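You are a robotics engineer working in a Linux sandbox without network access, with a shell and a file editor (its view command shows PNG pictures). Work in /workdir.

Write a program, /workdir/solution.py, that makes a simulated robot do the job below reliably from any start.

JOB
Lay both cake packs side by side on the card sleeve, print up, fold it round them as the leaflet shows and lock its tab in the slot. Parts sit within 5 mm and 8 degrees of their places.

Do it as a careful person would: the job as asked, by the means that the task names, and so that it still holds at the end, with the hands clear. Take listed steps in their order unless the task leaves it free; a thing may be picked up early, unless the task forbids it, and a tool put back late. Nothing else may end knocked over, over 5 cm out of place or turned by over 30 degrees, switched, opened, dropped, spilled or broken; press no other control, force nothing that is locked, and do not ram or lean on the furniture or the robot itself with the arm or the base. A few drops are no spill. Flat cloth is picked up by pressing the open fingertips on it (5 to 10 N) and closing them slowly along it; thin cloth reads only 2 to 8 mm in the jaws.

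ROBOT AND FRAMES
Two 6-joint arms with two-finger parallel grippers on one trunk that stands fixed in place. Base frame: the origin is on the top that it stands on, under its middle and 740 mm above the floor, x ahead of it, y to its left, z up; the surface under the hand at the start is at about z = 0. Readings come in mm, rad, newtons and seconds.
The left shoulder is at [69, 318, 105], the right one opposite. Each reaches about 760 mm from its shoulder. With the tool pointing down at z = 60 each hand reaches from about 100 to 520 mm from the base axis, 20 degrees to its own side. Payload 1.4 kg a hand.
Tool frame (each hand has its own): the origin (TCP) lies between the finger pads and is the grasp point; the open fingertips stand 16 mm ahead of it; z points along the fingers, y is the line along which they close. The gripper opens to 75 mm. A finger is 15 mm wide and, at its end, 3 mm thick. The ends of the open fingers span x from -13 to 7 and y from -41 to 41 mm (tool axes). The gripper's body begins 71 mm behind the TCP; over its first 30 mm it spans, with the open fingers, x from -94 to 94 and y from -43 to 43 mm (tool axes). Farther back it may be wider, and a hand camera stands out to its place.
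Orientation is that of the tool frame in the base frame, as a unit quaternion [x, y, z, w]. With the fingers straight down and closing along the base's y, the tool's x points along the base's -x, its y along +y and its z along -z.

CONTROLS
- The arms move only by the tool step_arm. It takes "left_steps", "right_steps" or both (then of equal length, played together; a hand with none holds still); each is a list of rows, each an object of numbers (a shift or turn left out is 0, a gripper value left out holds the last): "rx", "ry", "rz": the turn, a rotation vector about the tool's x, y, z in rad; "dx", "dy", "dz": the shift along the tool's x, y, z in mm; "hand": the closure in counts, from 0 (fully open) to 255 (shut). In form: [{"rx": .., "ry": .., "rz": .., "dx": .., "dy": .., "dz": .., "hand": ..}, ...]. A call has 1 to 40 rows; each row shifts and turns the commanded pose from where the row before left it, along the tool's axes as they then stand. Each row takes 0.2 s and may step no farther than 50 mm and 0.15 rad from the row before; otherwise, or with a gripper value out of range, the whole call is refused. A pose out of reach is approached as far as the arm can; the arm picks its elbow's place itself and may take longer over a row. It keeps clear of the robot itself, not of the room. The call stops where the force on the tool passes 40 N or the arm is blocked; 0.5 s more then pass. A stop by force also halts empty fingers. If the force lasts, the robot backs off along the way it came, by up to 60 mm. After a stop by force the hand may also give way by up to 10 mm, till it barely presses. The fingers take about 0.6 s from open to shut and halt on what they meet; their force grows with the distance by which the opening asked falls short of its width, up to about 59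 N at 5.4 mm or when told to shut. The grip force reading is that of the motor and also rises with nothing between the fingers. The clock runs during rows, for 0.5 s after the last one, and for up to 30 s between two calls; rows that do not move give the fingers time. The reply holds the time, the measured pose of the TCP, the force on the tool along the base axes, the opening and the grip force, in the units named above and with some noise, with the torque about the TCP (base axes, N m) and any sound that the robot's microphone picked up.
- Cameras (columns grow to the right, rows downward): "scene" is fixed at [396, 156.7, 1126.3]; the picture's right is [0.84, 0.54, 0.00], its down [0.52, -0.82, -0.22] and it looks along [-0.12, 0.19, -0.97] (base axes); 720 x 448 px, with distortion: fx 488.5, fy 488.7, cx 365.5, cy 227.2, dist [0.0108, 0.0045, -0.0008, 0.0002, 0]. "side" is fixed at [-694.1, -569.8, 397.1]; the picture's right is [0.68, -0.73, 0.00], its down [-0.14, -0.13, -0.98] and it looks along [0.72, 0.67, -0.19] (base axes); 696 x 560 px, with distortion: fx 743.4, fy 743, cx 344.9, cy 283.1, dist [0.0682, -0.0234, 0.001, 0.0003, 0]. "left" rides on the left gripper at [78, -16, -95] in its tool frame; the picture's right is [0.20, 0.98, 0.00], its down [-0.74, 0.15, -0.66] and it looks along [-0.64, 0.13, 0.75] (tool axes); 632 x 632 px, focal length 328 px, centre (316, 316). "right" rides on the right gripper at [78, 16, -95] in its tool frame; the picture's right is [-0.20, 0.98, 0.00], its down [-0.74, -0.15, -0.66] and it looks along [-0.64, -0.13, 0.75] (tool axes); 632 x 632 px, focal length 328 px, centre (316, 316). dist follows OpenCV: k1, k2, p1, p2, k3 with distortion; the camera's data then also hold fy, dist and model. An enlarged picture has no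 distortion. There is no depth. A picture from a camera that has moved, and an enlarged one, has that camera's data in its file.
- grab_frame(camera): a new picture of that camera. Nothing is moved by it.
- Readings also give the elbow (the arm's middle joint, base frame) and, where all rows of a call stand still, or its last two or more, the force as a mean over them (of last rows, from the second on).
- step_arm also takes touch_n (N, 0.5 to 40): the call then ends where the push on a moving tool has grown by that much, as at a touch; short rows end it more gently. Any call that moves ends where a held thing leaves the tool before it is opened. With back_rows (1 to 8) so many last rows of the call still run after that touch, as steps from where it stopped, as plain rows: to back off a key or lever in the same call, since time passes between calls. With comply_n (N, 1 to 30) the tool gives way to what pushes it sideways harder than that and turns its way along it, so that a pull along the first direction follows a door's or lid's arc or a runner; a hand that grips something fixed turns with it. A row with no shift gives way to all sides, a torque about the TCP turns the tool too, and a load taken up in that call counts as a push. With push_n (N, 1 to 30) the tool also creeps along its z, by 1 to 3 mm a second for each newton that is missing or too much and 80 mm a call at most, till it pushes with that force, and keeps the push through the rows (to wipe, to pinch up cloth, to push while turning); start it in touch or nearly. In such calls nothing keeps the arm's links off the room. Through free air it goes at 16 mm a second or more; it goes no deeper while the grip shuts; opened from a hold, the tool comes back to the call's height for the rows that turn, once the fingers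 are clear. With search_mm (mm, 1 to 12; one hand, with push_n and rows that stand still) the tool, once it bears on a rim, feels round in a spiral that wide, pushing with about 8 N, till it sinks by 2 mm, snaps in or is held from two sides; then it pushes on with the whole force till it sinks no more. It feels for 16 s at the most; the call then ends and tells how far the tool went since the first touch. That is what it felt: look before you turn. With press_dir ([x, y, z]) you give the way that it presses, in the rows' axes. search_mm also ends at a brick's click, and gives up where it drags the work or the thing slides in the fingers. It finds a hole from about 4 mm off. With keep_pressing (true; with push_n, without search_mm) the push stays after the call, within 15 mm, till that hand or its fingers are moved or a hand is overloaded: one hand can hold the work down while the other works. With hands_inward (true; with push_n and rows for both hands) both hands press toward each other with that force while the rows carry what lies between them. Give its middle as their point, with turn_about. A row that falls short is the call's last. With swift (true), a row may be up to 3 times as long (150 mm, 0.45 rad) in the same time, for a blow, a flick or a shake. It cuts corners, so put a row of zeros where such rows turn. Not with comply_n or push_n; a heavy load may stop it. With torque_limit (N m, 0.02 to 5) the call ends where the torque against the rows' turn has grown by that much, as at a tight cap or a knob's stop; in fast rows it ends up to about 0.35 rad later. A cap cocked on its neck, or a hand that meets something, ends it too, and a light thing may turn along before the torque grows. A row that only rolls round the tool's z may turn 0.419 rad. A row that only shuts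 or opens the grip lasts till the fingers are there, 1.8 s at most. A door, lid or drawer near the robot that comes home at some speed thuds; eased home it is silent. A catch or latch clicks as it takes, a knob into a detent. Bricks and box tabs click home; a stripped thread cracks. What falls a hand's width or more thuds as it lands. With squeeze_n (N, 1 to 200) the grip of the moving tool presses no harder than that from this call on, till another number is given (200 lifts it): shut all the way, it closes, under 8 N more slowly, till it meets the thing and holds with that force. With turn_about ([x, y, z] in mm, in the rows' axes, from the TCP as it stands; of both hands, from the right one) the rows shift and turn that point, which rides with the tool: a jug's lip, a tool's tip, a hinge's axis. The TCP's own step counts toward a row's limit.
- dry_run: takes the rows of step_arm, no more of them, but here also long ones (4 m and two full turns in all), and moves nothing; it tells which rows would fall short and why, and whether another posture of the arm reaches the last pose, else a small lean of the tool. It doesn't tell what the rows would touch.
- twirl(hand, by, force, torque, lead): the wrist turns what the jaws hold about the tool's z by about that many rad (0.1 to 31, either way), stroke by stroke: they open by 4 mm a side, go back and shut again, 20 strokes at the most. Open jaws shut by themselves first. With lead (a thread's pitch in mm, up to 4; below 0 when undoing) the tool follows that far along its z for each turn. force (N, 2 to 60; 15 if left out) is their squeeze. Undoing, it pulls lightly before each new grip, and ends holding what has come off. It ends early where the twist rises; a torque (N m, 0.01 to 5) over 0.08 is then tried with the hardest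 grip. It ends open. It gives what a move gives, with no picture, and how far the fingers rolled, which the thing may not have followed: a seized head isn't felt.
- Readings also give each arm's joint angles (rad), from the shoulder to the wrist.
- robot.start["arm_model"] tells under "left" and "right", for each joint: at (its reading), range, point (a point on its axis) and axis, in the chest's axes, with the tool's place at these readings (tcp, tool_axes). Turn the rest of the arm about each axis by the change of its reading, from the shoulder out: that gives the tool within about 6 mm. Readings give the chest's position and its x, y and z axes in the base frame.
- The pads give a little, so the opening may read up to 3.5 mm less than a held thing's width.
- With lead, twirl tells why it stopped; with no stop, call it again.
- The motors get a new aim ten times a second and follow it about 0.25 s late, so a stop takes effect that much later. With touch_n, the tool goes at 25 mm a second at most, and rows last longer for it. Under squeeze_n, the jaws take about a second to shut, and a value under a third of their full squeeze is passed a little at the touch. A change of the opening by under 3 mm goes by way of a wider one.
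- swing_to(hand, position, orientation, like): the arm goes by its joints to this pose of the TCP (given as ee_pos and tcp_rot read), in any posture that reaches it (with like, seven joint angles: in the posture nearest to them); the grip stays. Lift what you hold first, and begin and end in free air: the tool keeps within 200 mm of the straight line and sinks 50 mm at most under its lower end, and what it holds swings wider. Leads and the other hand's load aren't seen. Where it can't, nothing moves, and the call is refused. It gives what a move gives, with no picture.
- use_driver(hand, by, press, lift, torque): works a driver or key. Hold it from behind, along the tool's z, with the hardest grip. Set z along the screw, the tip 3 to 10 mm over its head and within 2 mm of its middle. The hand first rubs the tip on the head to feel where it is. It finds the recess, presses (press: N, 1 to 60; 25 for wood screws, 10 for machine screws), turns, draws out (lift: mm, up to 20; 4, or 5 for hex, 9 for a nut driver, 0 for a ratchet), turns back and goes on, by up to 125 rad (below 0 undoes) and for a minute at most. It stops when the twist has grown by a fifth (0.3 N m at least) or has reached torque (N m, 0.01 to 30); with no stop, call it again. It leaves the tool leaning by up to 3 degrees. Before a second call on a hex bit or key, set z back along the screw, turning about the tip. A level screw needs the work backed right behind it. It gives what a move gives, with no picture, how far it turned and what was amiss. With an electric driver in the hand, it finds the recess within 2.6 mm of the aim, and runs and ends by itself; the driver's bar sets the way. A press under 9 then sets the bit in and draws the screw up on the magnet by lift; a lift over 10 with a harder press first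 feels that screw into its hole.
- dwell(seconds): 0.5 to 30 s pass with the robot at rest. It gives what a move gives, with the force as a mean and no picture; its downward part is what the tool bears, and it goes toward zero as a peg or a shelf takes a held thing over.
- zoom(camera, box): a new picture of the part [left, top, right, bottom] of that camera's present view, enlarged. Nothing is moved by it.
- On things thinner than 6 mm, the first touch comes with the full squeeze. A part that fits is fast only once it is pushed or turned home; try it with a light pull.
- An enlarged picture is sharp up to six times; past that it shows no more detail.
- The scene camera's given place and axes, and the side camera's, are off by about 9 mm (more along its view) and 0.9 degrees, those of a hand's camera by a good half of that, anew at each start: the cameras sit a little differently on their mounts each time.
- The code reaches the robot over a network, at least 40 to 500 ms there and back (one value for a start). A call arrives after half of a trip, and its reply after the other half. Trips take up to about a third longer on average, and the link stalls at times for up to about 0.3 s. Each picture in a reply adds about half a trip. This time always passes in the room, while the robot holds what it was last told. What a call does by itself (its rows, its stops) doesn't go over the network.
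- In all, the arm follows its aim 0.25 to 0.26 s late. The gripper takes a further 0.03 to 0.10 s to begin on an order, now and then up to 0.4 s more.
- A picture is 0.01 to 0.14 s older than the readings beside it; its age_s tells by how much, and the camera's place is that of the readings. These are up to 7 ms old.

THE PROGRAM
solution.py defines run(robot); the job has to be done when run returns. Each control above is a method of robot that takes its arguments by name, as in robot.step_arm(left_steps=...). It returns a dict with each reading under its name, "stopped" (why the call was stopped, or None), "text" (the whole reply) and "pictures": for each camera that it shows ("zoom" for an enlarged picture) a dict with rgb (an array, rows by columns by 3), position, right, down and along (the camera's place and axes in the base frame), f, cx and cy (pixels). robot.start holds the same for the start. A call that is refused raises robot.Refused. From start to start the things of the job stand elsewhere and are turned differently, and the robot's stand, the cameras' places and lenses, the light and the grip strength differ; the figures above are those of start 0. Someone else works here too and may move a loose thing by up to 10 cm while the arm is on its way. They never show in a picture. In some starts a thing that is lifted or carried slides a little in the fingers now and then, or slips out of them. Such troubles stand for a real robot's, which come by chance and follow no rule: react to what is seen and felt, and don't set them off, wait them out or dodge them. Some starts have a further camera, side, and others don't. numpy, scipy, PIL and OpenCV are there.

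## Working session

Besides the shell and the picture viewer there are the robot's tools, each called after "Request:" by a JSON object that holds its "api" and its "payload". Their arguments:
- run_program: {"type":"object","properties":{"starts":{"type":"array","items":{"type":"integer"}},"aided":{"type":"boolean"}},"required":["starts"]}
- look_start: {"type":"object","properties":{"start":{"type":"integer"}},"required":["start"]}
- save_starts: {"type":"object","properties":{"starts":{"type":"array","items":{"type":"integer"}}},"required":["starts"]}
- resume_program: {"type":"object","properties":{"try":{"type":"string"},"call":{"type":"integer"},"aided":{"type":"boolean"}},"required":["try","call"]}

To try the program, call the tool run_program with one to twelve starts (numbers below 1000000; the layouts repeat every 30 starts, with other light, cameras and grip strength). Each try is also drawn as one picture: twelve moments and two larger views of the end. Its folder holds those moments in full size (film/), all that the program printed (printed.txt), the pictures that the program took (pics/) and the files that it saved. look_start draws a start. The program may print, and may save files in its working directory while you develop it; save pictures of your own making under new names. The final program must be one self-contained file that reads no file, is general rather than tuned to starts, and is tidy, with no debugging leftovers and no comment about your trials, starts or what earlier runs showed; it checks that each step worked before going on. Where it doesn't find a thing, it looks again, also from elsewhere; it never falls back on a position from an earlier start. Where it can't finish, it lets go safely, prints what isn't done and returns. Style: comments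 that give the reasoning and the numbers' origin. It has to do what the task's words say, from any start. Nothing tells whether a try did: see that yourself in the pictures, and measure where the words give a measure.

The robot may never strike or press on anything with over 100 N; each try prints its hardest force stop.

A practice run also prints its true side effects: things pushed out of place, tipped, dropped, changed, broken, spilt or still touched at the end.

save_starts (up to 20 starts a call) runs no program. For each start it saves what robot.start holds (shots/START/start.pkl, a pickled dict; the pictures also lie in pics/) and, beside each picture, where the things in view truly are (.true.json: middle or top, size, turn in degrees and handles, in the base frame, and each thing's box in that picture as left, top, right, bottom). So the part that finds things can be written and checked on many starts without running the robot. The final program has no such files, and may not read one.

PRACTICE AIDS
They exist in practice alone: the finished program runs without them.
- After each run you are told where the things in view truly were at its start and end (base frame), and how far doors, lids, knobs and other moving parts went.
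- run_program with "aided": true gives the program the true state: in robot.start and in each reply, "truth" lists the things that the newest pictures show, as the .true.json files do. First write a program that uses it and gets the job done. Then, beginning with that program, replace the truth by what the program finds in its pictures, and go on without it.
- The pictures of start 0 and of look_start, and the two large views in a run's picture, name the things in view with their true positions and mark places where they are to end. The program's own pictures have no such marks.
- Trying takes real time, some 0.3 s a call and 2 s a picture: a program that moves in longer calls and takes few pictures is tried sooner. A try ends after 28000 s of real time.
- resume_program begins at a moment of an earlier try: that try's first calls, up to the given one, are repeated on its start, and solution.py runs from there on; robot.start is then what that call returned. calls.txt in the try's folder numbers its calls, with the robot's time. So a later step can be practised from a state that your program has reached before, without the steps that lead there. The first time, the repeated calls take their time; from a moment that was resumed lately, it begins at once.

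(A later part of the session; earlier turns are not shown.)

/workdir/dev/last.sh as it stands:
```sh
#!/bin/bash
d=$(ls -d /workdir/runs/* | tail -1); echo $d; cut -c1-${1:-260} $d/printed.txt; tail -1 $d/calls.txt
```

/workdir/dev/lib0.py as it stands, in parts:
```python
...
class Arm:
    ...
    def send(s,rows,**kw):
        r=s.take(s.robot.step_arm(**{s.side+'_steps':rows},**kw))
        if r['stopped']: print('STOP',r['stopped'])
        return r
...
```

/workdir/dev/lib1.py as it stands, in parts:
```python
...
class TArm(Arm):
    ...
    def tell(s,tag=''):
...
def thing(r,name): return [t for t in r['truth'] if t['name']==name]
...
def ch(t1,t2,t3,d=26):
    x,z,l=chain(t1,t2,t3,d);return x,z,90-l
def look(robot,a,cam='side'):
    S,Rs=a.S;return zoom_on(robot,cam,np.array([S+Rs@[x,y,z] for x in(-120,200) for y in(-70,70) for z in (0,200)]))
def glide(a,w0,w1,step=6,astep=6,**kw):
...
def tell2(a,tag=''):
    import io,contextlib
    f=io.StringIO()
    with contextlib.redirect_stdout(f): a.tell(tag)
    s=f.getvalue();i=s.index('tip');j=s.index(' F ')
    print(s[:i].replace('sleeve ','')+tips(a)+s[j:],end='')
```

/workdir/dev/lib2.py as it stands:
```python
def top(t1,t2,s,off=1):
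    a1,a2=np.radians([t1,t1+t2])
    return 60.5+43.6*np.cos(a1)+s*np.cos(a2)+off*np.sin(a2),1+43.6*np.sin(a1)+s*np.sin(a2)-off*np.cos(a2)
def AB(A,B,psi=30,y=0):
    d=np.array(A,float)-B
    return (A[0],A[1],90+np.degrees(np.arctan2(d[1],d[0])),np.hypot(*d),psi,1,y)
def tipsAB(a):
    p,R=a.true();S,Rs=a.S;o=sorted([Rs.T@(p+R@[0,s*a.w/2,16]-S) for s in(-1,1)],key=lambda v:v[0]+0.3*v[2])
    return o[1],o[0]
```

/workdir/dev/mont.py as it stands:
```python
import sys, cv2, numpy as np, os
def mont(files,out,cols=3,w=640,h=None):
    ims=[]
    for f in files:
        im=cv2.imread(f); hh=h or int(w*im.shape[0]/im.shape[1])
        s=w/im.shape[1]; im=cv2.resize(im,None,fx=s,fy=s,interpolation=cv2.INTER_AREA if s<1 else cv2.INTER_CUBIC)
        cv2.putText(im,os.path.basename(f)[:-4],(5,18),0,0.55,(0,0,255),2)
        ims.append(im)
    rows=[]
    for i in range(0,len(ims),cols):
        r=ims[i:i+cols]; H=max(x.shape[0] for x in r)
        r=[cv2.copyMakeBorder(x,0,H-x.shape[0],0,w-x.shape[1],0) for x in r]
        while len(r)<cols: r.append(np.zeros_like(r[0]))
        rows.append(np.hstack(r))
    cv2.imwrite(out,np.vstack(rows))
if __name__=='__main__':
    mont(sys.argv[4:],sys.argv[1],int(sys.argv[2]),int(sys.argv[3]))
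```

```bash
cd /workdir; dev/last.sh; python3 dev/mont.py view/a.jpg 2 660 $(ls $(ls -d runs/* | tail -1)/pics/*.png | grep -v side)
```

```text
/workdir/runs/026_start29
 t 195.0 w 1.1 lag [0.  0.  0.1] sleeve [380.0, 515.0, 1.0] 131.0 t0 tip [229.4  -1.9  20.6] F [-0.1  0.1  0.3] top=1.7 tab=39.1 sid=0.1 P[27, -5, 22]90/0 P[-22, 1, 22]90/0 []
(5, 5, 70) t 197.2 w 1.1 lag [ 0.5 -1.1  2.2] [380.0, 515.0, 1.0] 131.0 t0 B[211.4   0.3  49.7] A[212.5   0.3  49.5] F [ 2.3 -1.5 -0.6] top=6.4 tab=68.1 sid=4.2 P[28, -4, 22]90/0 P[-22, 1, 22]90/0 []
(6, 6, 100) t 199.4 w 1.1 lag [ 0.1 -1.6  0.6] [380.0, 515.0, 1.0] 131.0 t0 B[197.5   1.2  50.6] A[198.5   1.2  51. ] F [ 0.7 -2.4  0.3] top=6.9 tab=98.9 sid=5.5 P[29, -5, 22]90/0 P[-22, 1, 22]90/0 []
(6, 6, 115) t 200.9 w 1.1 lag [-1.  -1.5  2.3] [380.0, 515.0, 2.0] 131.0 t1 B[192.8   1.6  49. ] A[193.7   1.6  49.6] F [ 0.1 -2.1  0.4] top=7.2 tab=112.8 sid=6.5 P[29, -5, 23]90/1 P[-21, 1, 23]89/1 []
(6, 6, 130) t 202.4 w 1.1 lag [ 0.5 -1.3  0.9] [379.0, 517.0, 1.0] 130.0 t1 B[185.4   4.3  43. ] A[186.1   4.3  43.9] F [-0.4  0.1  0.4] top=7.2 tab=127.3 sid=7.1 P[28, -4, 22]90/1 P[-22, 0, 22]90/1 []
(6, 6, 143) t 203.9 w 1.1 lag [0.3 0.5 2.3] [379.0, 520.0, 2.0] 130.0 t1 B[181.9   4.9  39.6] A[182.3   4.9  40.6] F [0.5 0.4 0.8] top=8.1 tab=138.5 sid=8.3 P[28, -5, 23]90/1 P[-22, 0, 23]90/1 []
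(10, 10, 100) t 207.7 w 1.1 lag [-1.9 -0.6  1.5] [378.0, 517.0, 1.0] 131.0 t0 B[189.5   1.5  67. ] A[190.4   1.5  67.6] F [-0.6 -1.2 -0.4] top=9.0 tab=100.6 sid=11.2 P[29, -5, 22]90/0 P[-22, 1, 22]90/0 []
(30, 25, 75) t 211.3 w 1.1 lag [-0.7 -1.1 -1.5] [383.0, 512.0, 1.0] 131.0 t0 B[147.4   1.6 126.8] A[148.3   1.6 127.6] F [ 0.9 -0.1 -0.5] top=12.2 tab=81.3 sid=36.3 P[28, -6, 22]90/0 P[-22, 1, 22]90/0 []
(50, 35, 60) t 214.6 w 1.1 lag [-4.3  0.3  2. ] [384.0, 511.0, 1.0] 131.0 t0 B[ 86.5   3.2 156.4] A[ 87.1   3.2 157.3] F [1.  1.  0.7] top=11.7 tab=71.6 sid=62.2 P[28, -4, 22]90/0 P[-23, 0, 22]90/0 []
(60, 40, 55) t 216.9 w 1.1 lag [-4.1 -0.4  5.1] [385.0, 510.0, 1.0] 131.0 t0 B[ 51.3   3.1 159.4] A[ 51.7   3.1 160.4] F [0.6 0.3 1.2] top=12.4 tab=68.9 sid=75.0 P[29, -5, 22]90/0 P[-21, 0, 22]90/0 []
(70, 45, 45) t 218.9 w 1.1 lag [-5.  -1.2  8.8] [385.0, 510.0, 1.0] 131.0 t1 B[ 16.8   3.9 156.2] A[ 17.1   3.9 157.2] F [ 0.8 -0.   1.7] top=14.7 tab=60.9 sid=86.1 P[28, -4, 22]90/1 P[-22, 1, 22]90/1 []
(78, 50, 35) t 220.8 w 1.1 lag [-4.5 -1.2  6.6] [385.0, 510.0, 1.0] 131.0 t0 B[-10.6   3.6 141.6] A[-10.3   3.6 142.6] F [0.3 0.4 1. ] top=40.9 tab=45.2 sid=78.6 P[28, -4, 22]90/0 P[-22, 1, 22]90/0 []
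(85, 55, 25) t 222.8 w 1.1 lag [-2.8 -0.2  4.1] [386.0, 511.0, 1.0] 131.0 t0 B[-32.4   3.6 123.2] A[-32.1   3.5 124.3] F [1.8 1.1 0.9] top=55.3 tab=31.6 sid=79.3 P[28, -4, 22]90/0 P[-22, 1, 22]90/0 []
(65, 45, 50) t 226.7 w 1.1 lag [-0.2 -1.7  1.2] [386.0, 511.0, 1.0] 131.0 t0 B[ 25.3   2.2 150.4] A[ 25.6   2.2 151.4] F [-0.2 -0.6 -0.4] top=42.0 tab=54.8 sid=64.2 P[29, -5, 22]90/0 P[-21, 0, 22]90/0 []
(42, 30, 62) t 230.6 w 1.1 lag [ 0.3 -1.4 -0.5] [386.0, 511.0, 1.0] 130.0 t0 B[114.6   4.3 148.2] A[115.4   4.3 149. ] F [ 0.1 -0.5 -0.1] top=25.9 tab=66.3 sid=42.2 P[28, -4, 22]90/0 P[-22, 0, 22]90/0 []
open t 232.2 w 30.2 lag [ 0.1 -1.9  0.2] [386.0, 511.0, 1.0] 130.0 t0 B[103.9   4.8 138.8] A[125.5   5.1 159.8] F [-0.3 -1.1 -0.2] top=25.8 tab=66.3 sid=39.8 P[28, -4, 22]90/0 P[-22, 0, 22]90/0 []
off t 234.8 w 30.2 lag [-0.1 -1.   2.5] [386.0, 511.0, 1.0] 130.0 t0 B[ 72.6   3.8 174.2] A[ 94.3   4.2 195.1] F [0.1 1.  0. ] top=25.8 tab=66.3 sid=39.8 P[28, -4, 22]90/0 P[-22, 0, 22]90/0 []
139 235.2 s zoom
```

View /workdir/view/a.jpg

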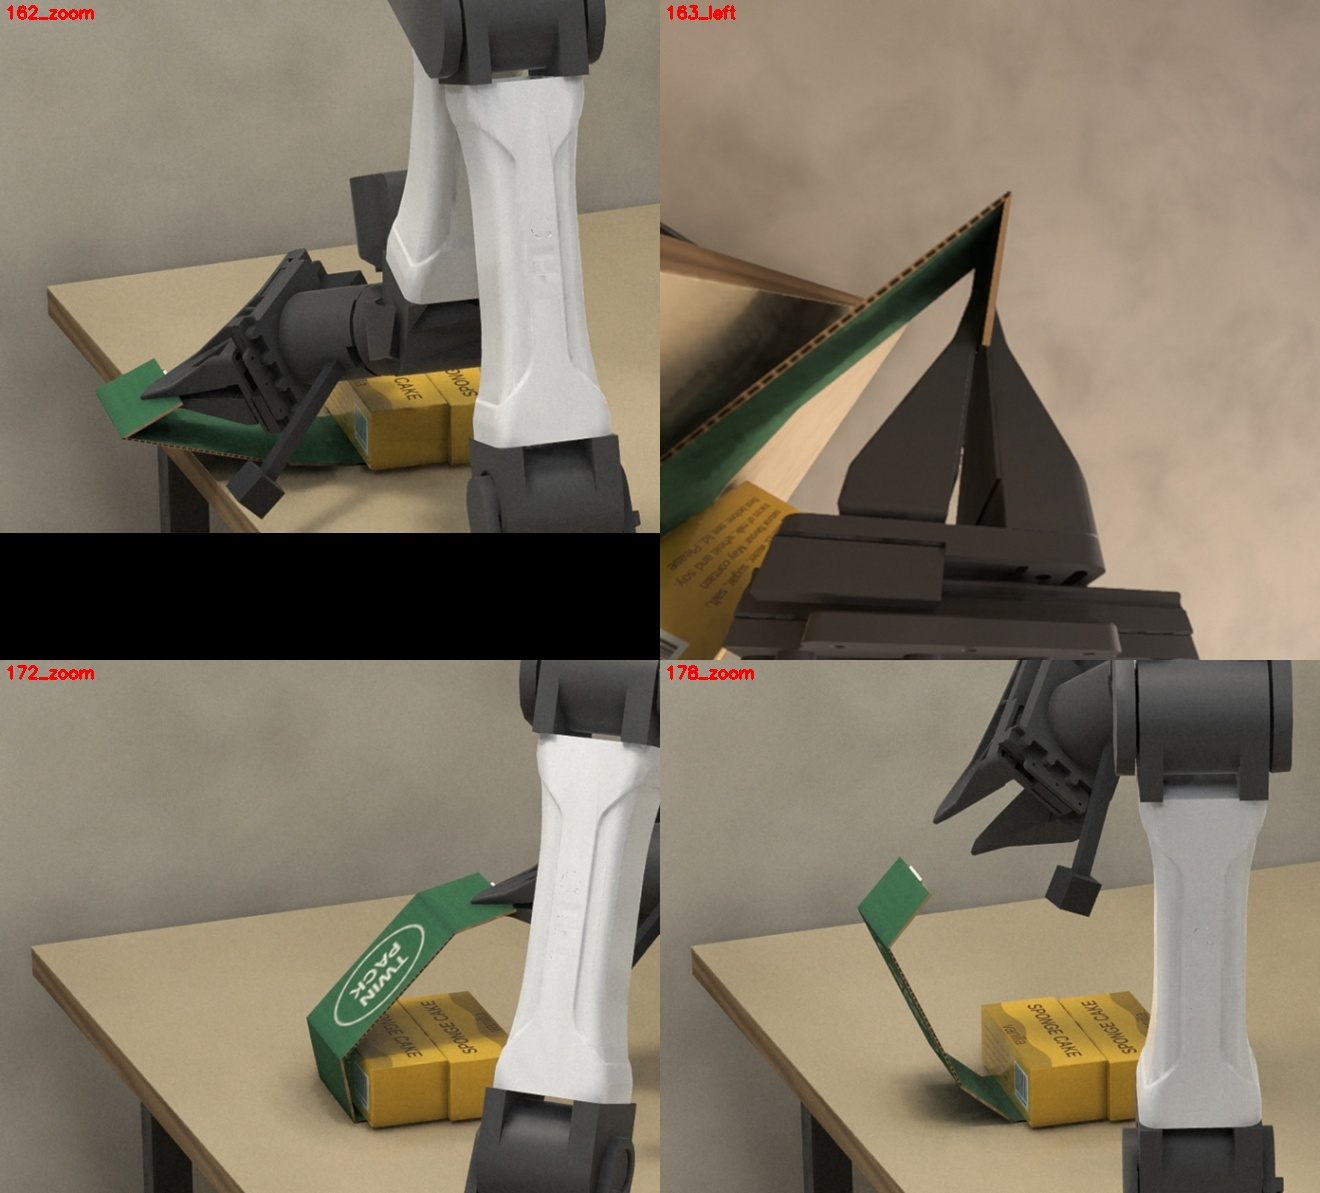

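```bash
cd /workdir; cat > dev/e19.py <<'EOF'
def run(robot):
    a=TArm(robot,'left');a.send([{}]);a.tell();a.S0=a.S
    w=(*ch(42,30,62,70),30,45,0,0)
    for v in [(160,190,80,0,45,1,0),(175,140,55,0,45,1,0),(140,90,50,0,40,1,0)]:
        w=glide(a,w,v,step=20);tell2(a,'go')
    for t1,t2,al in [(40,26,50),(54,40,60),(66,53,70),(74,67,75),(80,80,80),(84,88,85),(85,93,90)]:
        w=glide(a,w,(*top(t1,t2,68,3),al,0,30,1,0));tell2(a,(t1,t2))
    robot.grab_frame(camera='left')
    A=w[:2];print(A)
    w=glide(a,w,(*A,92,58,30,1,0));tell2(a,'open')
    for B in [(-60,40),(-57,31),(-52,28),(-48,28),(-44,28),(-41,28)]:
        w=glide(a,w,AB(A,B),astep=3);tell2(a,B)
    robot.grab_frame(camera='left')
    for dz in (3,6,9,12,15):
        w=glide(a,w,AB((A[0],A[1]-dz),(B[0],B[1]-dz)),astep=3);tell2(a,dz)
    robot.grab_frame(camera='left')
    w=glide(a,w,(A[0],52,w[2]-10,65,30,1,0));tell2(a,'rel')
    w=glide(a,w,(-28,120,110,65,30,1,0));tell2(a,'off')
    look(robot,a)
EOF
cat dev/lib0.py dev/lib1.py dev/lib2.py dev/e19.py > solution.py
```

```text
(no output)
```

Request:
{"api": "resume_program", "payload": {"try": "026_start29", "call": 138, "aided": true}}

```text
start 29: the program ran to its end; ended at 280 s after 30 calls; force stops 0; side effects: none; picture: runs/027_start29/film.png
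truly, at the start (base frame, mm): card sleeve middle [228.0, 286.0, 1.0], turned -135.0 degrees; cake pack middle [390.0, 533.0, 20.0], turned 119.0 degrees; cake pack middle [517.0, 381.0, 20.0], turned 135.0 degrees; twin pack leaflet middle [391.0, 76.0, 133.0], turned -137.0 degrees; card sleeve side wall middle [170.0, 228.0, 1.0], turned to -0.0 degrees (shut 90.0, open 0.0)
truly, at the end (base frame, mm): card sleeve middle [380.0, 520.0, 1.0], turned 130.0 degrees; cake pack middle [366.0, 544.0, 22.0], turned -140.0 degrees; cake pack middle [394.0, 503.0, 22.0], turned 40.0 degrees; card sleeve tab wall middle [363.0, 541.0, 138.0], turned to 72.3 degrees (shut 90.0, open 0.0); card sleeve top panel middle [338.0, 571.0, 88.0], turned to 51.9 degrees (shut 90.0, open 0.0); card sleeve side wall middle [334.0, 575.0, 19.0], turned to 57.4 degrees (shut 90.0, open 0.0); twin pack leaflet middle [391.0, 76.0, 133.0], turned -137.0 degrees
truly, parts that move: card sleeve side wall turns from 90 (shut) to 0 (open) degrees: -0 at the start, -0 to 100.2 on the way, 57.4 at the end; card sleeve tab wall turns from 90 (shut) to 0 (open) degrees: 39.2 at the start, 31.4 to 138.5 on the way, 72.3 at the end; card sleeve top panel turns from 90 (shut) to 0 (open) degrees: 1.7 at the start, 1.7 to 87.9 on the way, 51.9 at the end
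386.0, 510.0, 1.0] 130.0 t0 B[-58.9  -2.2  41.9] A[-2.2 -2.1 51.7] F [ 0.   0.5 -0.1] top=79.4 tab=70.2 sid=97.4 P[27, -5, 22]90/0 P[-23, -1, 22]90/0 []
(-57, 31) t 261.6 w 57.6 lag [ 0.8 -0.3  2.1] [386.0, 510.0, 1.0] 130.0 t0 B[-57.5  -1.5  33. ] A[-3.1 -1.1 51.8] F [ 0.6 -0.2  0.4] top=85.6 tab=72.1 sid=94.8 P[27, -5, 22]90/0 P[-22, 0, 22]90/0 []
(-52, 28) t 263.4 w 53.6 lag [ 2.  -1.7  1.7] [385.0, 512.0, 1.0] 130.0 t0 B[-56.5  -0.8  29.8] A[-7.3 -0.6 51.1] F [0.6 1.  0.3] top=87.9 tab=72.4 sid=92.3 P[27, -5, 22]90/0 P[-22, 0, 22]90/0 []
(-48, 28) t 264.9 w 49.7 lag [ 1.8 -0.9  1.3] [383.0, 515.0, 1.0] 130.0 t0 B[-55.3  -0.7  29.6] A[-10.3  -0.3  50.8] F [ 0.6  1.2 -0.8] top=86.5 tab=79.9 sid=91.4 P[27, -5, 22]90/0 P[-23, 1, 22]90/0 []
(-44, 28) t 266.0 w 46.8 lag [ 1.8 -1.1  1.7] [382.0, 515.0, 1.0] 130.0 t0 B[-52.4  -1.5  29.6] A[-10.8  -1.1  51.2] F [-0.4  0.7  0.8] top=85.4 tab=90.8 sid=92.6 P[27, -5, 22]90/0 P[-22, 0, 22]90/0 []
(-41, 28) t 267.6 w 43.6 lag [ 1.3 -0.8  1.5] [380.0, 518.0, 1.0] 130.0 t0 B[-52.   -0.7  29.6] A[-14.1  -0.5  51.1] F [0.9 0.  0.2] top=85.7 tab=91.6 sid=92.6 P[27, -5, 22]90/0 P[-22, 0, 22]90/0 []
3 t 269.2 w 43.6 lag [ 1.8 -0.9  2.7] [380.0, 518.0, 1.0] 130.0 t0 B[-52.4  -1.1  27.8] A[-14.5  -0.9  49.4] F [-1.1 -1.5  0.6] top=86.5 tab=90.6 sid=92.4 P[28, -5, 22]90/0 P[-22, 0, 22]90/0 []
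6 t 270.3 w 43.6 lag [1.4 0.1 4.6] [380.0, 519.0, 1.0] 130.0 t0 B[-52.2  -0.7  26.6] A[-14.3  -0.6  48.2] F [0.5 0.4 1.8] top=86.8 tab=90.3 sid=92.4 P[27, -5, 22]90/0 P[-23, 1, 22]90/0 []
9 t 271.4 w 43.9 lag [1.5 0.3 7. ] [380.0, 519.0, 1.0] 130.0 t0 B[-52.   -1.2  25.9] A[-14.   -0.9  47.9] F [-1.3  0.7  1.6] top=86.8 tab=90.3 sid=92.4 P[27, -5, 22]90/0 P[-23, 1, 22]90/0 []
12 t 272.5 w 43.9 lag [1.3 1.1 9.5] [380.0, 519.0, 1.0] 130.0 t0 B[-51.1  -1.8  25.3] A[-13.2  -1.4  47.5] F [-1.   1.   4.5] top=86.8 tab=90.3 sid=92.4 P[28, -5, 22]90/0 P[-22, 0, 22]90/0 []
15 t 273.6 w 43.9 lag [ 1.2  1.7 12.5] [380.0, 520.0, 1.0] 130.0 t0 B[-51.3  -1.6  25.3] A[-13.5  -1.1  47.6] F [-0.9  1.1  4.3] top=86.8 tab=90.3 sid=92.4 P[27, -5, 22]90/0 P[-23, 1, 22]90/0 []
rel t 275.6 w 65.2 lag [-0.   1.5 -0.6] [380.0, 520.0, 1.0] 130.0 t0 B[-73.8   0.1  28.4] A[-12.9  -0.   51.9] F [ 0.   0.5 -1.8] top=80.9 tab=72.4 sid=96.4 P[27, -5, 22]90/0 P[-22, 0, 22]90/0 []
off t 279.1 w 65.2 lag [0.1 0.4 0.2] [380.0, 520.0, 1.0] 130.0 t0 B[-99.4   0.6  97.7] A[-38.3   0.7 120.4] F [ 1.5  1.3 -0.6] top=51.9 tab=72.3 sid=57.4 P[27, -5, 22]90/0 P[-22, 0, 22]90/0 []
```

```bash
cd /workdir; dev/last.sh; python3 dev/mont.py view/a.jpg 2 660 $(ls $(ls -d runs/* | tail -1)/pics/*.png | grep -v side)
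```

```text
/workdir/runs/027_start29
 t 235.9 w 30.2 lag [0.  0.  0.1] sleeve [386.0, 511.0, 1.0] 130.0 t0 tip [ 83.3   4.1 184.7] F [ 0.1 -0.2 -1.1] top=25.8 tab=66.3 sid=39.8 P[28, -4, 22]90/0 P[-22, 0, 22]90/0 []
go t 238.7 w 0.0 lag [-0.5 -1.1  2.5] [386.0, 511.0, 1.0] 130.0 t0 B[159.7   1.1 192.1] A[159.7   1.1 192.1] F [-0.4 -0.2 -1.1] top=25.8 tab=66.3 sid=39.8 P[28, -4, 22]90/0 P[-22, 0, 22]90/0 []
go t 240.6 w 0.0 lag [-2.3 -0.3  3.3] [386.0, 511.0, 1.0] 130.0 t0 B[176.1   1.9 143. ] A[176.1   1.9 143. ] F [ 1.3 -0.5  0.9] top=25.8 tab=66.3 sid=39.8 P[28, -4, 22]90/0 P[-22, 0, 22]90/0 []
go t 242.2 w 0.0 lag [-2.4  1.1  3.1] [386.0, 511.0, 1.0] 130.0 t0 B[142.3   1.2  92.7] A[142.3   1.2  92.7] F [-1.4  0.9 -0.3] top=25.8 tab=66.3 sid=39.8 P[28, -4, 22]90/0 P[-22, 0, 22]90/0 []
(40, 26) t 243.7 w 0.0 lag [-1.1 -0.2  3.9] [386.0, 511.0, 1.0] 130.0 t0 B[124.9   0.9  93.6] A[124.9   0.9  93.6] F [ 0.7 -0.4  0.3] top=25.9 tab=66.3 sid=40.3 P[28, -4, 22]90/0 P[-22, 0, 22]90/0 []
(54, 40) t 246.2 w 0.0 lag [-0.6  0.6  0.1] [386.0, 511.0, 1.0] 130.0 t0 B[ 85.2  -0.  104.4] A[ 85.2  -0.  104.4] F [0.9 0.5 0. ] top=30.4 tab=66.3 sid=58.7 P[28, -4, 22]90/0 P[-22, 0, 22]90/0 []
(66, 53) t 248.5 w 0.0 lag [-1.   0.1  0.7] [386.0, 511.0, 1.0] 130.0 t0 B[ 48.6   0.7 102.3] A[ 48.6   0.7 102.3] F [-0.5  2.1 -1.1] top=36.6 tab=66.3 sid=75.8 P[28, -4, 22]90/0 P[-22, 0, 22]90/0 []
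(74, 67) t 250.4 w 0.0 lag [-0.4  1.1  1.7] [386.0, 511.0, 1.0] 130.0 t0 B[22.7 -0.3 89.6] A[22.7 -0.3 89.6] F [ 0.7 -1.4  1.1] top=42.5 tab=66.3 sid=90.2 P[28, -4, 22]90/0 P[-22, 0, 22]90/0 []
(80, 80) t 252.2 w 0.0 lag [-0.4  2.5  5.1] [386.0, 511.0, 1.0] 130.0 t0 B[ 7.4 -1.4 74.9] A[ 7.4 -1.4 74.9] F [ 0.4 -0.1  1.4] top=51.0 tab=66.3 sid=98.7 P[28, -4, 22]90/0 P[-22, 0, 22]90/0 []
(84, 88) t 253.9 w 0.0 lag [-0.9  2.6  3.2] [386.0, 511.0, 1.0] 130.0 t0 B[ 0.8 -1.2 59.8] A[ 0.8 -1.2 59.8] F [ 0.6 -2.1  1. ] top=68.1 tab=66.3 sid=99.2 P[27, -5, 22]90/0 P[-23, 1, 22]90/0 []
(85, 93) t 255.1 w 0.0 lag [-0.9  2.1  3. ] [386.0, 510.0, 1.0] 130.0 t0 B[-0.6 -1.5 52.6] A[-0.6 -1.5 52.6] F [0.6 0.4 0.5] top=75.5 tab=66.3 sid=99.4 P[28, -5, 22]90/0 P[-22, 0, 22]90/0 []
[-3.55 49.81]
open t 257.9 w 58.7 lag [-1.   2.   0.9] [386.0, 510.0, 1.0] 130.0 t0 B[-59.   -1.2  48.5] A[-0.3 -1.2 50.6] F [ 0.1  0.  -0.4] top=76.6 tab=66.3 sid=100.2 P[27, -5, 22]90/0 P[-23, -1, 22]90/0 []
(-60, 40) t 259.9 w 57.6 lag [0.8 1.4 1.9] [386.0, 510.0, 1.0] 130.0 t0 B[-58.9  -2.2  41.9] A[-2.2 -2.1 51.7] F [ 0.   0.5 -0.1] top=79.4 tab=70.2 sid=97.4 P[27, -5, 22]90/0 P[-23, -1, 22]90/0 []
(-57, 31) t 261.6 w 57.6 lag [ 0.8 -0.3  2.1] [386.0, 510.0, 1.0] 130.0 t0 B[-57.5  -1.5  33. ] A[-3.1 -1.1 51.8] F [ 0.6 -0.2  0.4] top=85.6 tab=72.1 sid=94.8 P[27, -5, 22]90/0 P[-22, 0, 22]90/0 []
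(-52, 28) t 263.4 w 53.6 lag [ 2.  -1.7  1.7] [385.0, 512.0, 1.0] 130.0 t0 B[-56.5  -0.8  29.8] A[-7.3 -0.6 51.1] F [0.6 1.  0.3] top=87.9 tab=72.4 sid=92.3 P[27, -5, 22]90/0 P[-22, 0, 22]90/0 []
(-48, 28) t 264.9 w 49.7 lag [ 1.8 -0.9  1.3] [383.0, 515.0, 1.0] 130.0 t0 B[-55.3  -0.7  29.6] A[-10.3  -0.3  50.8] F [ 0.6  1.2 -0.8] top=86.5 tab=79.9 sid=91.4 P[27, -5, 22]90/0 P[-23, 1, 22]90/0 []
(-44, 28) t 266.0 w 46.8 lag [ 1.8 -1.1  1.7] [382.0, 515.0, 1.0] 130.0 t0 B[-52.4  -1.5  29.6] A[-10.8  -1.1  51.2] F [-0.4  0.7  0.8] top=85.4 tab=90.8 sid=92.6 P[27, -5, 22]90/0 P[-22, 0, 22]90/0 []
(-41, 28) t 267.6 w 43.6 lag [ 1.3 -0.8  1.5] [380.0, 518.0, 1.0] 130.0 t0 B[-52.   -0.7  29.6] A[-14.1  -0.5  51.1] F [0.9 0.  0.2] top=85.7 tab=91.6 sid=92.6 P[27, -5, 22]90/0 P[-22, 0, 22]90/0 []
3 t 269.2 w 43.6 lag [ 1.8 -0.9  2.7] [380.0, 518.0, 1.0] 130.0 t0 B[-52.4  -1.1  27.8] A[-14.5  -0.9  49.4] F [-1.1 -1.5  0.6] top=86.5 tab=90.6 sid=92.4 P[28, -5, 22]90/0 P[-22, 0, 22]90/0 []
6 t 270.3 w 43.6 lag [1.4 0.1 4.6] [380.0, 519.0, 1.0] 130.0 t0 B[-52.2  -0.7  26.6] A[-14.3  -0.6  48.2] F [0.5 0.4 1.8] top=86.8 tab=90.3 sid=92.4 P[27, -5, 22]90/0 P[-23, 1, 22]90/0 []
9 t 271.4 w 43.9 lag [1.5 0.3 7. ] [380.0, 519.0, 1.0] 130.0 t0 B[-52.   -1.2  25.9] A[-14.   -0.9  47.9] F [-1.3  0.7  1.6] top=86.8 tab=90.3 sid=92.4 P[27, -5, 22]90/0 P[-23, 1, 22]90/0 []
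12 t 272.5 w 43.9 lag [1.3 1.1 9.5] [380.0, 519.0, 1.0] 130.0 t0 B[-51.1  -1.8  25.3] A[-13.2  -1.4  47.5] F [-1.   1.   4.5] top=86.8 tab=90.3 sid=92.4 P[28, -5, 22]90/0 P[-22, 0, 22]90/0 []
15 t 273.6 w 43.9 lag [ 1.2  1.7 12.5] [380.0, 520.0, 1.0] 130.0 t0 B[-51.3  -1.6  25.3] A[-13.5  -1.1  47.6] F [-0.9  1.1  4.3] top=86.8 tab=90.3 sid=92.4 P[27, -5, 22]90/0 P[-23, 1, 22]90/0 []
rel t 275.6 w 65.2 lag [-0.   1.5 -0.6] [380.0, 520.0, 1.0] 130.0 t0 B[-73.8   0.1  28.4] A[-12.9  -0.   51.9] F [ 0.   0.5 -1.8] top=80.9 tab=72.4 sid=96.4 P[27, -5, 22]90/0 P[-22, 0, 22]90/0 []
off t 279.1 w 65.2 lag [0.1 0.4 0.2] [380.0, 520.0, 1.0] 130.0 t0 B[-99.4   0.6  97.7] A[-38.3   0.7 120.4] F [ 1.5  1.3 -0.6] top=51.9 tab=72.3 sid=57.4 P[27, -5, 22]90/0 P[-22, 0, 22]90/0 []
168 280.1 s zoom
```

View /workdir/view/a.jpg

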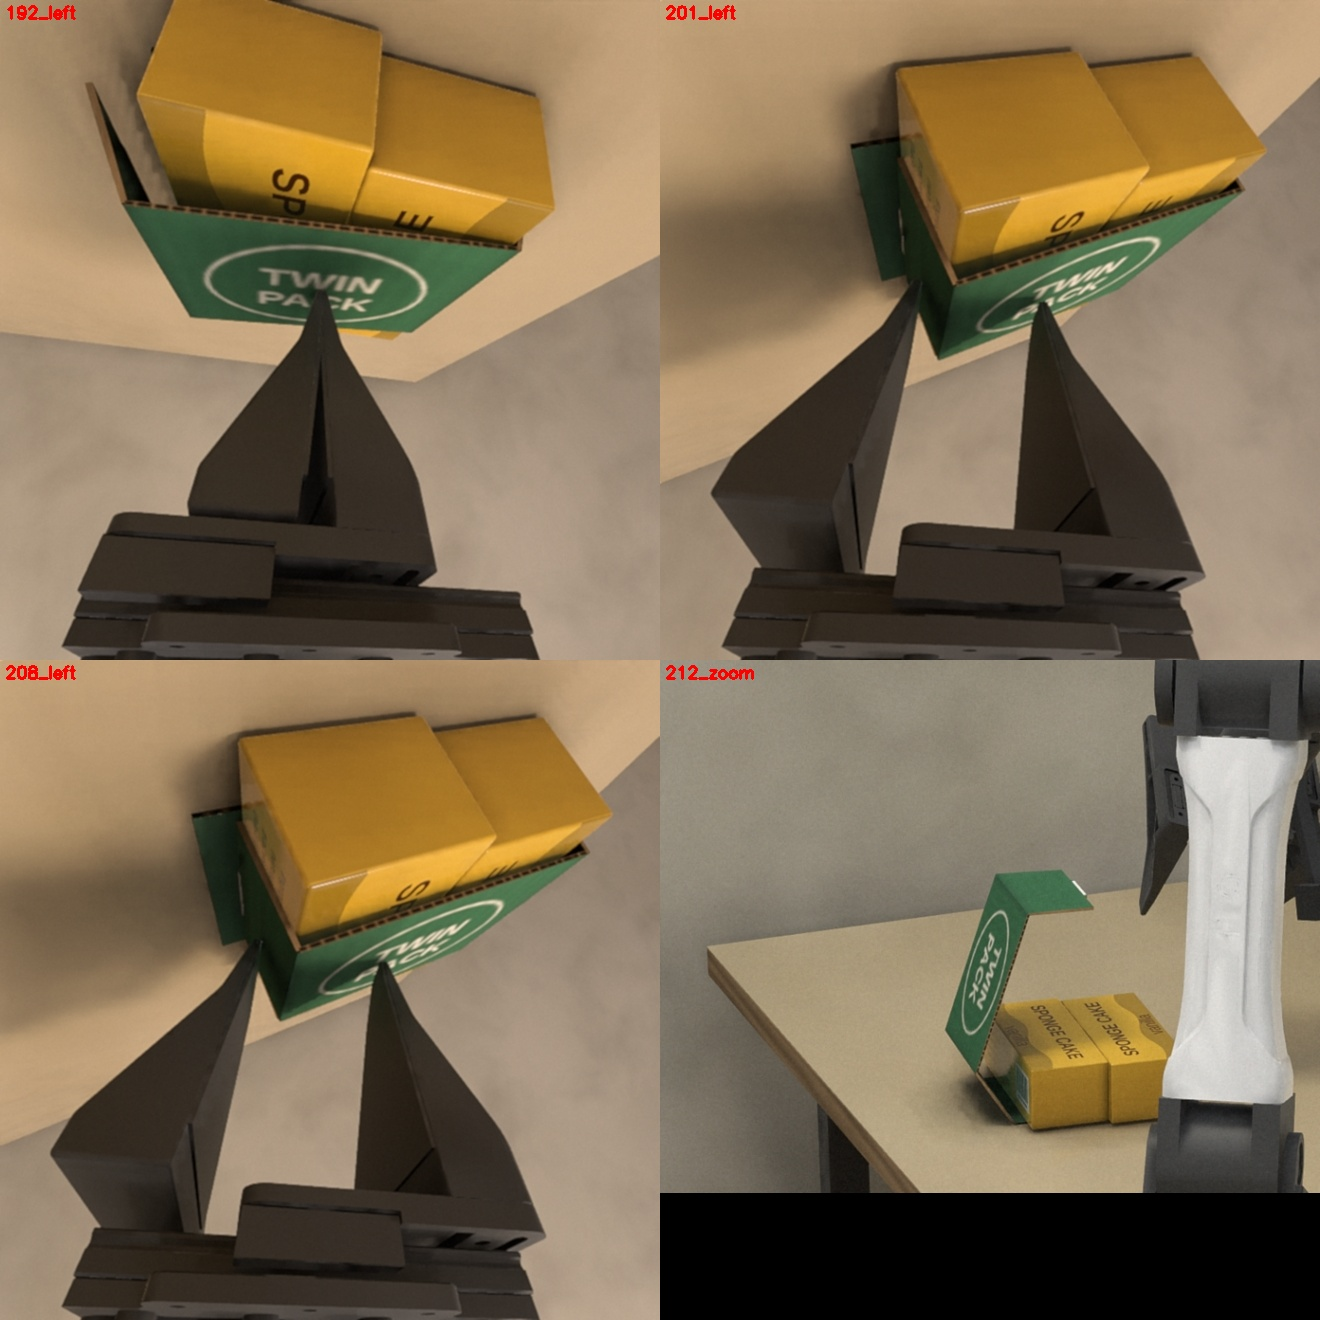

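```bash
cd /workdir; cat > dev/e20.py <<'EOF'
def packs(a):
    S,Rs=a.S;return sorted([(Rs.T@(np.array(t['centre'])-S))[0] for t in thing(a.r,'cake pack')])
def run(robot):
    a=TArm(robot,'left');a.send([{}]);a.tell();a.S0=a.S
    w=(*ch(42,30,62,70),30,45,0,0)
    for v in [(0,150,120,50,35,1,0),AB((-30,70),(-60,28)),AB((-26,45.5),(-55,5)),AB((-26,38),(-55,-2.5))]:
        w=glide(a,w,v,step=15);tell2(a,'go')
    for k in range(1,5):
        w=glide(a,w,AB((-26+3*k,38),(-55,-2.5)),step=15);tell2(a,'push')
        if packs(a)[0]>-18.5: break
    w=glide(a,w,(w[0]-10,100,*w[2:]),step=15);tell2(a,'up')
    w=glide(a,w,(40,190,100,0,45,1,0),step=15);tell2(a,'up')
EOF
cat dev/lib0.py dev/lib1.py dev/lib2.py dev/e20.py > solution.py
```

```text
(no output)
```

Request:
{"api": "resume_program", "payload": {"try": "026_start29", "call": 138, "aided": true}}

```text
start 29: the program ran to its end; ended at 255 s after 11 calls; force stops 0; side effects: none; picture: runs/028_start29/film.png
truly, at the start (base frame, mm): card sleeve middle [228.0, 286.0, 1.0], turned -135.0 degrees; cake pack middle [390.0, 533.0, 20.0], turned 119.0 degrees; cake pack middle [517.0, 381.0, 20.0], turned 135.0 degrees; twin pack leaflet middle [391.0, 76.0, 133.0], turned -137.0 degrees; card sleeve side wall middle [170.0, 228.0, 1.0], turned to -0.0 degrees (shut 90.0, open 0.0)
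truly, at the end (base frame, mm): card sleeve middle [386.0, 511.0, 1.0], turned 131.0 degrees; cake pack middle [371.0, 536.0, 22.0], turned -139.0 degrees; cake pack middle [400.0, 494.0, 22.0], turned 40.0 degrees; card sleeve tab wall middle [304.0, 606.0, 142.0], turned to 66.3 degrees (shut 90.0, open 0.0); card sleeve top panel middle [310.0, 600.0, 77.0], turned to 25.8 degrees (shut 90.0, open 0.0); card sleeve side wall middle [335.0, 570.0, 15.0], turned to 39.3 degrees (shut 90.0, open 0.0); twin pack leaflet middle [391.0, 76.0, 133.0], turned -137.0 degrees
truly, parts that move: card sleeve side wall turns from 90 (shut) to 0 (open) degrees: -0 at the start, -0 to 39.8 on the way, 39.3 at the end; card sleeve tab wall turns from 90 (shut) to 0 (open) degrees: 66.3 at the start, 66.3 to 66.3 on the way, 66.3 at the end; card sleeve top panel turns from 90 (shut) to 0 (open) degrees: 25.8 at the start, 25.8 to 25.8 on the way, 25.8 at the end
 t 235.9 w 30.2 lag [0.  0.  0.1] sleeve [386.0, 511.0, 1.0] 130.0 t0 tip [ 83.3   4.1 184.7] F [ 0.1 -0.2 -1.1] top=25.8 tab=66.3 sid=39.8 P[28, -4, 22]90/0 P[-22, 0, 22]90/0 []
go t 238.0 w 50.0 lag [-1.4  0.2  1.7] [386.0, 511.0, 1.0] 130.0 t0 B[-41.9   0.5 126.6] A[  1.1   1.  152. ] F [ 2.   1.  -0.5] top=25.8 tab=66.3 sid=39.8 P[28, -4, 22]90/0 P[-22, 0, 22]90/0 []
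go t 240.6 w 52.2 lag [ 0.7  1.9 -0.1] [386.0, 511.0, 1.0] 130.0 t0 B[-59.2  -1.9  27.5] A[-28.9  -1.9  70. ] F [ 1.8 -0.1 -0.2] top=25.8 tab=66.3 sid=39.8 P[28, -4, 22]90/0 P[-22, 0, 22]90/0 []
go t 242.4 w 50.0 lag [1.  0.5 1.8] [386.0, 511.0, 1.0] 130.0 t0 B[-55.5  -1.4   6.7] A[-26.2  -1.2  47.2] F [-0.6 -0.3  0.1] top=25.8 tab=66.3 sid=39.8 P[28, -4, 22]90/0 P[-22, 0, 22]90/0 []
go t 243.5 w 50.0 lag [1.2 0.4 6.4] [386.0, 511.0, 1.0] 130.0 t0 B[-55.6  -1.6   3.8] A[-26.4  -1.3  44.4] F [-0.4  0.5  3. ] top=25.8 tab=66.3 sid=39.5 P[29, -5, 22]90/0 P[-22, 0, 22]90/0 []
push t 245.1 w 51.8 lag [0.4 1.7 7.1] [386.0, 511.0, 1.0] 130.0 t0 B[-53.3  -2.4   4.4] A[-22.3  -2.   45.8] F [-0.6  0.   1.8] top=25.8 tab=66.3 sid=39.4 P[29, -5, 22]90/0 P[-22, 0, 22]90/0 []
push t 246.7 w 53.6 lag [0.2 2.1 7.2] [386.0, 511.0, 1.0] 131.0 t0 B[-52.7  -1.6   4.5] A[-18.8  -1.7  46.1] F [-0.1  1.1  1.6] top=25.8 tab=66.3 sid=39.4 P[29, -5, 22]90/0 P[-22, 1, 22]89/0 []
push t 248.3 w 55.1 lag [-0.4  2.4  7.2] [386.0, 511.0, 1.0] 131.0 t0 B[-51.7  -1.4   4.6] A[-15.4  -1.5  46. ] F [-1.4  0.   2.2] top=25.8 tab=66.3 sid=39.3 P[29, -5, 22]90/0 P[-22, 1, 22]89/0 []
push t 250.0 w 58.0 lag [-0.7  2.9  7.7] [386.0, 511.0, 1.0] 131.0 t0 B[-51.3  -1.6   4.6] A[-11.5  -1.6  46.8] F [-0.3  0.9  2.5] top=25.8 tab=66.3 sid=39.3 P[29, -5, 22]90/0 P[-22, 1, 22]89/0 []
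up t 251.9 w 58.0 lag [-1.8  3.4 -0.5] [386.0, 511.0, 1.0] 131.0 t0 B[-60.4  -0.4  58.6] A[-20.4  -0.5 100.6] F [ 0.6  0.1 -0.6] top=25.8 tab=66.3 sid=39.3 P[29, -5, 22]90/0 P[-22, 1, 22]89/0 []
up t 254.4 w 0.0 lag [ 0.5  0.9 -1.1] [386.0, 511.0, 1.0] 131.0 t0 B[ 40.5  -1.7 188.9] A[ 40.5  -1.7 188.9] F [-0.3 -1.6  1.1] top=25.8 tab=66.3 sid=39.3 P[29, -5, 22]90/0 P[-22, 1, 22]89/0 []
```

```bash
cd /workdir; dev/last.sh
```

```text
/workdir/runs/028_start29
 t 235.9 w 30.2 lag [0.  0.  0.1] sleeve [386.0, 511.0, 1.0] 130.0 t0 tip [ 83.3   4.1 184.7] F [ 0.1 -0.2 -1.1] top=25.8 tab=66.3 sid=39.8 P[28, -4, 22]90/0 P[-22, 0, 22]90/0 []
go t 238.0 w 50.0 lag [-1.4  0.2  1.7] [386.0, 511.0, 1.0] 130.0 t0 B[-41.9   0.5 126.6] A[  1.1   1.  152. ] F [ 2.   1.  -0.5] top=25.8 tab=66.3 sid=39.8 P[28, -4, 22]90/0 P[-22, 0, 22]90/0 []
go t 240.6 w 52.2 lag [ 0.7  1.9 -0.1] [386.0, 511.0, 1.0] 130.0 t0 B[-59.2  -1.9  27.5] A[-28.9  -1.9  70. ] F [ 1.8 -0.1 -0.2] top=25.8 tab=66.3 sid=39.8 P[28, -4, 22]90/0 P[-22, 0, 22]90/0 []
go t 242.4 w 50.0 lag [1.  0.5 1.8] [386.0, 511.0, 1.0] 130.0 t0 B[-55.5  -1.4   6.7] A[-26.2  -1.2  47.2] F [-0.6 -0.3  0.1] top=25.8 tab=66.3 sid=39.8 P[28, -4, 22]90/0 P[-22, 0, 22]90/0 []
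go t 243.5 w 50.0 lag [1.2 0.4 6.4] [386.0, 511.0, 1.0] 130.0 t0 B[-55.6  -1.6   3.8] A[-26.4  -1.3  44.4] F [-0.4  0.5  3. ] top=25.8 tab=66.3 sid=39.5 P[29, -5, 22]90/0 P[-22, 0, 22]90/0 []
push t 245.1 w 51.8 lag [0.4 1.7 7.1] [386.0, 511.0, 1.0] 130.0 t0 B[-53.3  -2.4   4.4] A[-22.3  -2.   45.8] F [-0.6  0.   1.8] top=25.8 tab=66.3 sid=39.4 P[29, -5, 22]90/0 P[-22, 0, 22]90/0 []
push t 246.7 w 53.6 lag [0.2 2.1 7.2] [386.0, 511.0, 1.0] 131.0 t0 B[-52.7  -1.6   4.5] A[-18.8  -1.7  46.1] F [-0.1  1.1  1.6] top=25.8 tab=66.3 sid=39.4 P[29, -5, 22]90/0 P[-22, 1, 22]89/0 []
push t 248.3 w 55.1 lag [-0.4  2.4  7.2] [386.0, 511.0, 1.0] 131.0 t0 B[-51.7  -1.4   4.6] A[-15.4  -1.5  46. ] F [-1.4  0.   2.2] top=25.8 tab=66.3 sid=39.3 P[29, -5, 22]90/0 P[-22, 1, 22]89/0 []
push t 250.0 w 58.0 lag [-0.7  2.9  7.7] [386.0, 511.0, 1.0] 131.0 t0 B[-51.3  -1.6   4.6] A[-11.5  -1.6  46.8] F [-0.3  0.9  2.5] top=25.8 tab=66.3 sid=39.3 P[29, -5, 22]90/0 P[-22, 1, 22]89/0 []
up t 251.9 w 58.0 lag [-1.8  3.4 -0.5] [386.0, 511.0, 1.0] 131.0 t0 B[-60.4  -0.4  58.6] A[-20.4  -0.5 100.6] F [ 0.6  0.1 -0.6] top=25.8 tab=66.3 sid=39.3 P[29, -5, 22]90/0 P[-22, 1, 22]89/0 []
up t 254.4 w 0.0 lag [ 0.5  0.9 -1.1] [386.0, 511.0, 1.0] 131.0 t0 B[ 40.5  -1.7 188.9] A[ 40.5  -1.7 188.9] F [-0.3 -1.6  1.1] top=25.8 tab=66.3 sid=39.3 P[29, -5, 22]90/0 P[-22, 1, 22]89/0 []
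149 254.4 s step_arm
```

```bash
cd /workdir; cat > dev/e21.py <<'EOF'
def packs(a):
    S,Rs=a.S;return sorted([(Rs.T@(np.array(t['centre'])-S))[0] for t in thing(a.r,'cake pack')])
def run(robot):
    a=TArm(robot,'left');a.send([{}]);a.tell();a.S0=a.S
    w=(40,190,100,0,45,1,0)
    for v in [(-56,60,115,0,25,-1,0),(-56,8,115,0,25,-1,0),(-56,-4,115,0,25,-1,0)]:
        w=glide(a,w,v,step=15);tell2(a,'go')
    for k in range(1,6):
        w=glide(a,w,(-56,-4,115,4+2*k,25,-1,0),step=15);tell2(a,'push')
        if packs(a)[0]>-18.5: break
    w=glide(a,w,(-56,8,115,0,25,-1,0),step=15);tell2(a,'up')
    w=glide(a,w,(-65,100,*w[2:]),step=15);tell2(a,'up')
    w=glide(a,w,(40,190,100,0,45,1,0),step=15);tell2(a,'up')
    for v in [(160,190,80,0,45,1,0),(175,140,55,0,45,1,0),(140,90,50,0,40,1,0)]:
        w=glide(a,w,v,step=20);tell2(a,'go')
    a.S0=a.S
    for t1,t2,al in [(40,26,50),(54,40,60),(66,53,70),(74,67,75),(80,80,80),(84,88,85)]:
        w=glide(a,w,(*top(t1,t2,68,3),al,0,30,1,0));tell2(a,(t1,t2))
    A=(-3,55)
    w=glide(a,w,(*A,88,58,30,1,0));tell2(a,'open')
    for B in [(-60,44),(-55,38),(-50,35),(-46,33),(-43,32)]:
        w=glide(a,w,AB(A,B),astep=3);tell2(a,B)
    robot.grab_frame(camera='left')
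    for dz in (3,6,9,12,15,18,21):
        w=glide(a,w,AB((A[0],A[1]-dz),(B[0],B[1]-dz)),astep=3);tell2(a,dz)
    robot.grab_frame(camera='left')
    w=glide(a,w,(A[0],52,w[2]-10,65,30,1,0));tell2(a,'rel')
    w=glide(a,w,(-28,120,110,65,30,1,0));tell2(a,'off')
    look(robot,a)
EOF
cat dev/lib0.py dev/lib1.py dev/lib2.py dev/e21.py > solution.py
```

```text
(no output)
```

Request:
{"api": "resume_program", "payload": {"try": "028_start29", "call": 149, "aided": true}}

```text
start 29: the program ran to its end; ended at 313 s after 36 calls; force stops 0; side effects: none; picture: runs/029_start29/film.png
truly, at the start (base frame, mm): card sleeve middle [228.0, 286.0, 1.0], turned -135.0 degrees; cake pack middle [390.0, 533.0, 20.0], turned 119.0 degrees; cake pack middle [517.0, 381.0, 20.0], turned 135.0 degrees; twin pack leaflet middle [391.0, 76.0, 133.0], turned -137.0 degrees; card sleeve side wall middle [170.0, 228.0, 1.0], turned to -0.0 degrees (shut 90.0, open 0.0)
truly, at the end (base frame, mm): card sleeve middle [383.0, 520.0, 1.0], turned 133.0 degrees; cake pack middle [363.0, 549.0, 22.0], turned -137.0 degrees; cake pack middle [393.0, 509.0, 22.0], turned 43.0 degrees; card sleeve tab wall middle [363.0, 541.0, 135.0], turned to 71.3 degrees (shut 90.0, open 0.0); card sleeve top panel middle [336.0, 570.0, 85.0], turned to 58.7 degrees (shut 90.0, open 0.0); card sleeve side wall middle [332.0, 574.0, 18.0], turned to 52.0 degrees (shut 90.0, open 0.0); twin pack leaflet middle [391.0, 76.0, 133.0], turned -137.0 degrees
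truly, parts that move: card sleeve side wall turns from 90 (shut) to 0 (open) degrees: -0 at the start, -0 to 91 on the way, 52 at the end; card sleeve tab wall turns from 90 (shut) to 0 (open) degrees: 66.3 at the start, 66.3 to 88.8 on the way, 71.3 at the end; card sleeve top panel turns from 90 (shut) to 0 (open) degrees: 25.8 at the start, 25.5 to 97.2 on the way, 58.7 at the end
7 lag [ 0.7 -0.6  2.5] [385.0, 517.0, 1.0] 133.0 t0 B[-55.5   0.5  40.7] A[-3.3  0.7 57.1] F [ 1.1 -0.2  0.8] top=83.3 tab=77.5 sid=88.6 P[35, -5, 22]90/0 P[-16, 1, 22]90/0 []
(-50, 35) t 294.1 w 50.8 lag [ 1.1 -1.7  4.2] [384.0, 517.0, 1.0] 133.0 t0 B[-52.1   0.1  39.5] A[-5.1  0.4 58.8] F [1.2 0.3 0.2] top=87.2 tab=82.8 sid=83.9 P[34, -6, 22]90/0 P[-16, 0, 22]90/0 []
(-46, 33) t 295.9 w 48.6 lag [ 0.8 -1.4  2.9] [384.0, 517.0, 1.0] 133.0 t0 B[-48.    0.3  36.1] A[-4.5  0.6 57.6] F [ 0.5 -0.1  0. ] top=89.8 tab=88.8 sid=81.8 P[34, -6, 22]90/0 P[-16, 0, 22]90/0 []
(-43, 32) t 297.4 w 46.4 lag [ 0.8 -1.2  4.1] [383.0, 519.0, 1.0] 133.0 t0 B[-47.1   0.6  36.2] A[-6.5  0.9 58.8] F [ 0.6  0.7 -0.1] top=90.9 tab=88.1 sid=80.2 P[35, -5, 22]90/0 P[-16, 1, 22]90/0 []
3 t 299.1 w 46.4 lag [ 1.2 -1.3  5.4] [383.0, 519.0, 1.0] 133.0 t0 B[-47.3   0.4  34.5] A[-6.8  0.8 57.2] F [ 0.9 -0.3  0.6] top=91.6 tab=87.9 sid=80.6 P[35, -5, 22]90/0 P[-16, 1, 22]90/0 []
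6 t 300.2 w 46.4 lag [ 1.3 -1.4  6.1] [383.0, 519.0, 1.0] 133.0 t0 B[-47.4   0.5  32.3] A[-6.9  0.8 55. ] F [-1.  -0.4  0.4] top=92.9 tab=86.8 sid=81.0 P[35, -5, 22]90/0 P[-16, 1, 22]90/0 []
9 t 301.4 w 46.4 lag [ 1.7 -1.6  6.2] [383.0, 519.0, 1.0] 133.0 t0 B[-47.8   0.2  29.3] A[-7.3  0.6 52. ] F [-0.  -1.3  1.5] top=94.9 tab=84.1 sid=81.4 P[35, -5, 22]90/0 P[-15, 0, 22]90/0 []
12 t 302.4 w 46.4 lag [ 2.1 -2.2  7.1] [383.0, 519.0, 1.0] 133.0 t0 B[-48.6   0.3  27.3] A[-8.   0.6 49.9] F [-2.8 -2.2  1.8] top=96.2 tab=81.8 sid=81.9 P[35, -5, 22]90/0 P[-15, 0, 22]90/0 []
15 t 303.5 w 46.4 lag [ 1.8 -1.5  7.9] [383.0, 519.0, 1.0] 133.0 t0 B[-47.9  -0.1  25. ] A[-7.3  0.4 47.6] F [-1.   0.4  1.2] top=97.1 tab=80.1 sid=82.3 P[35, -5, 22]90/0 P[-15, 0, 22]90/0 []
18 t 304.6 w 46.4 lag [ 1.7 -1.1 10.3] [383.0, 520.0, 1.0] 133.0 t0 B[-48.1   0.3  24.5] A[-7.7  0.8 47.1] F [-0.1  1.8  3.1] top=97.2 tab=80.0 sid=82.3 P[35, -5, 22]90/0 P[-16, 1, 22]90/0 []
21 t 305.7 w 46.8 lag [ 1.5 -0.7 13. ] [383.0, 520.0, 1.0] 133.0 t0 B[-47.7  -0.1  24. ] A[-7.   0.5 47.1] F [-1.   0.1  3.7] top=97.1 tab=80.1 sid=82.3 P[35, -5, 22]90/0 P[-15, 0, 22]90/0 []
rel t 307.8 w 64.4 lag [-1.  -1.8  2.7] [383.0, 520.0, 1.0] 133.0 t0 B[-66.9   3.1  32.4] A[-6.6  3.2 55. ] F [-0.2  0.3 -0.2] top=91.6 tab=71.3 sid=83.2 P[35, -5, 22]90/0 P[-15, 0, 22]90/0 []
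off t 311.3 w 64.4 lag [-0.7 -1.5  1.5] [383.0, 520.0, 1.0] 133.0 t0 B[-92.2   2.8  99.4] A[-31.7   2.9 121.3] F [ 1.6  1.7 -0.9] top=58.7 tab=71.3 sid=52.0 P[35, -5, 22]90/0 P[-15, 0, 22]90/0 []
```

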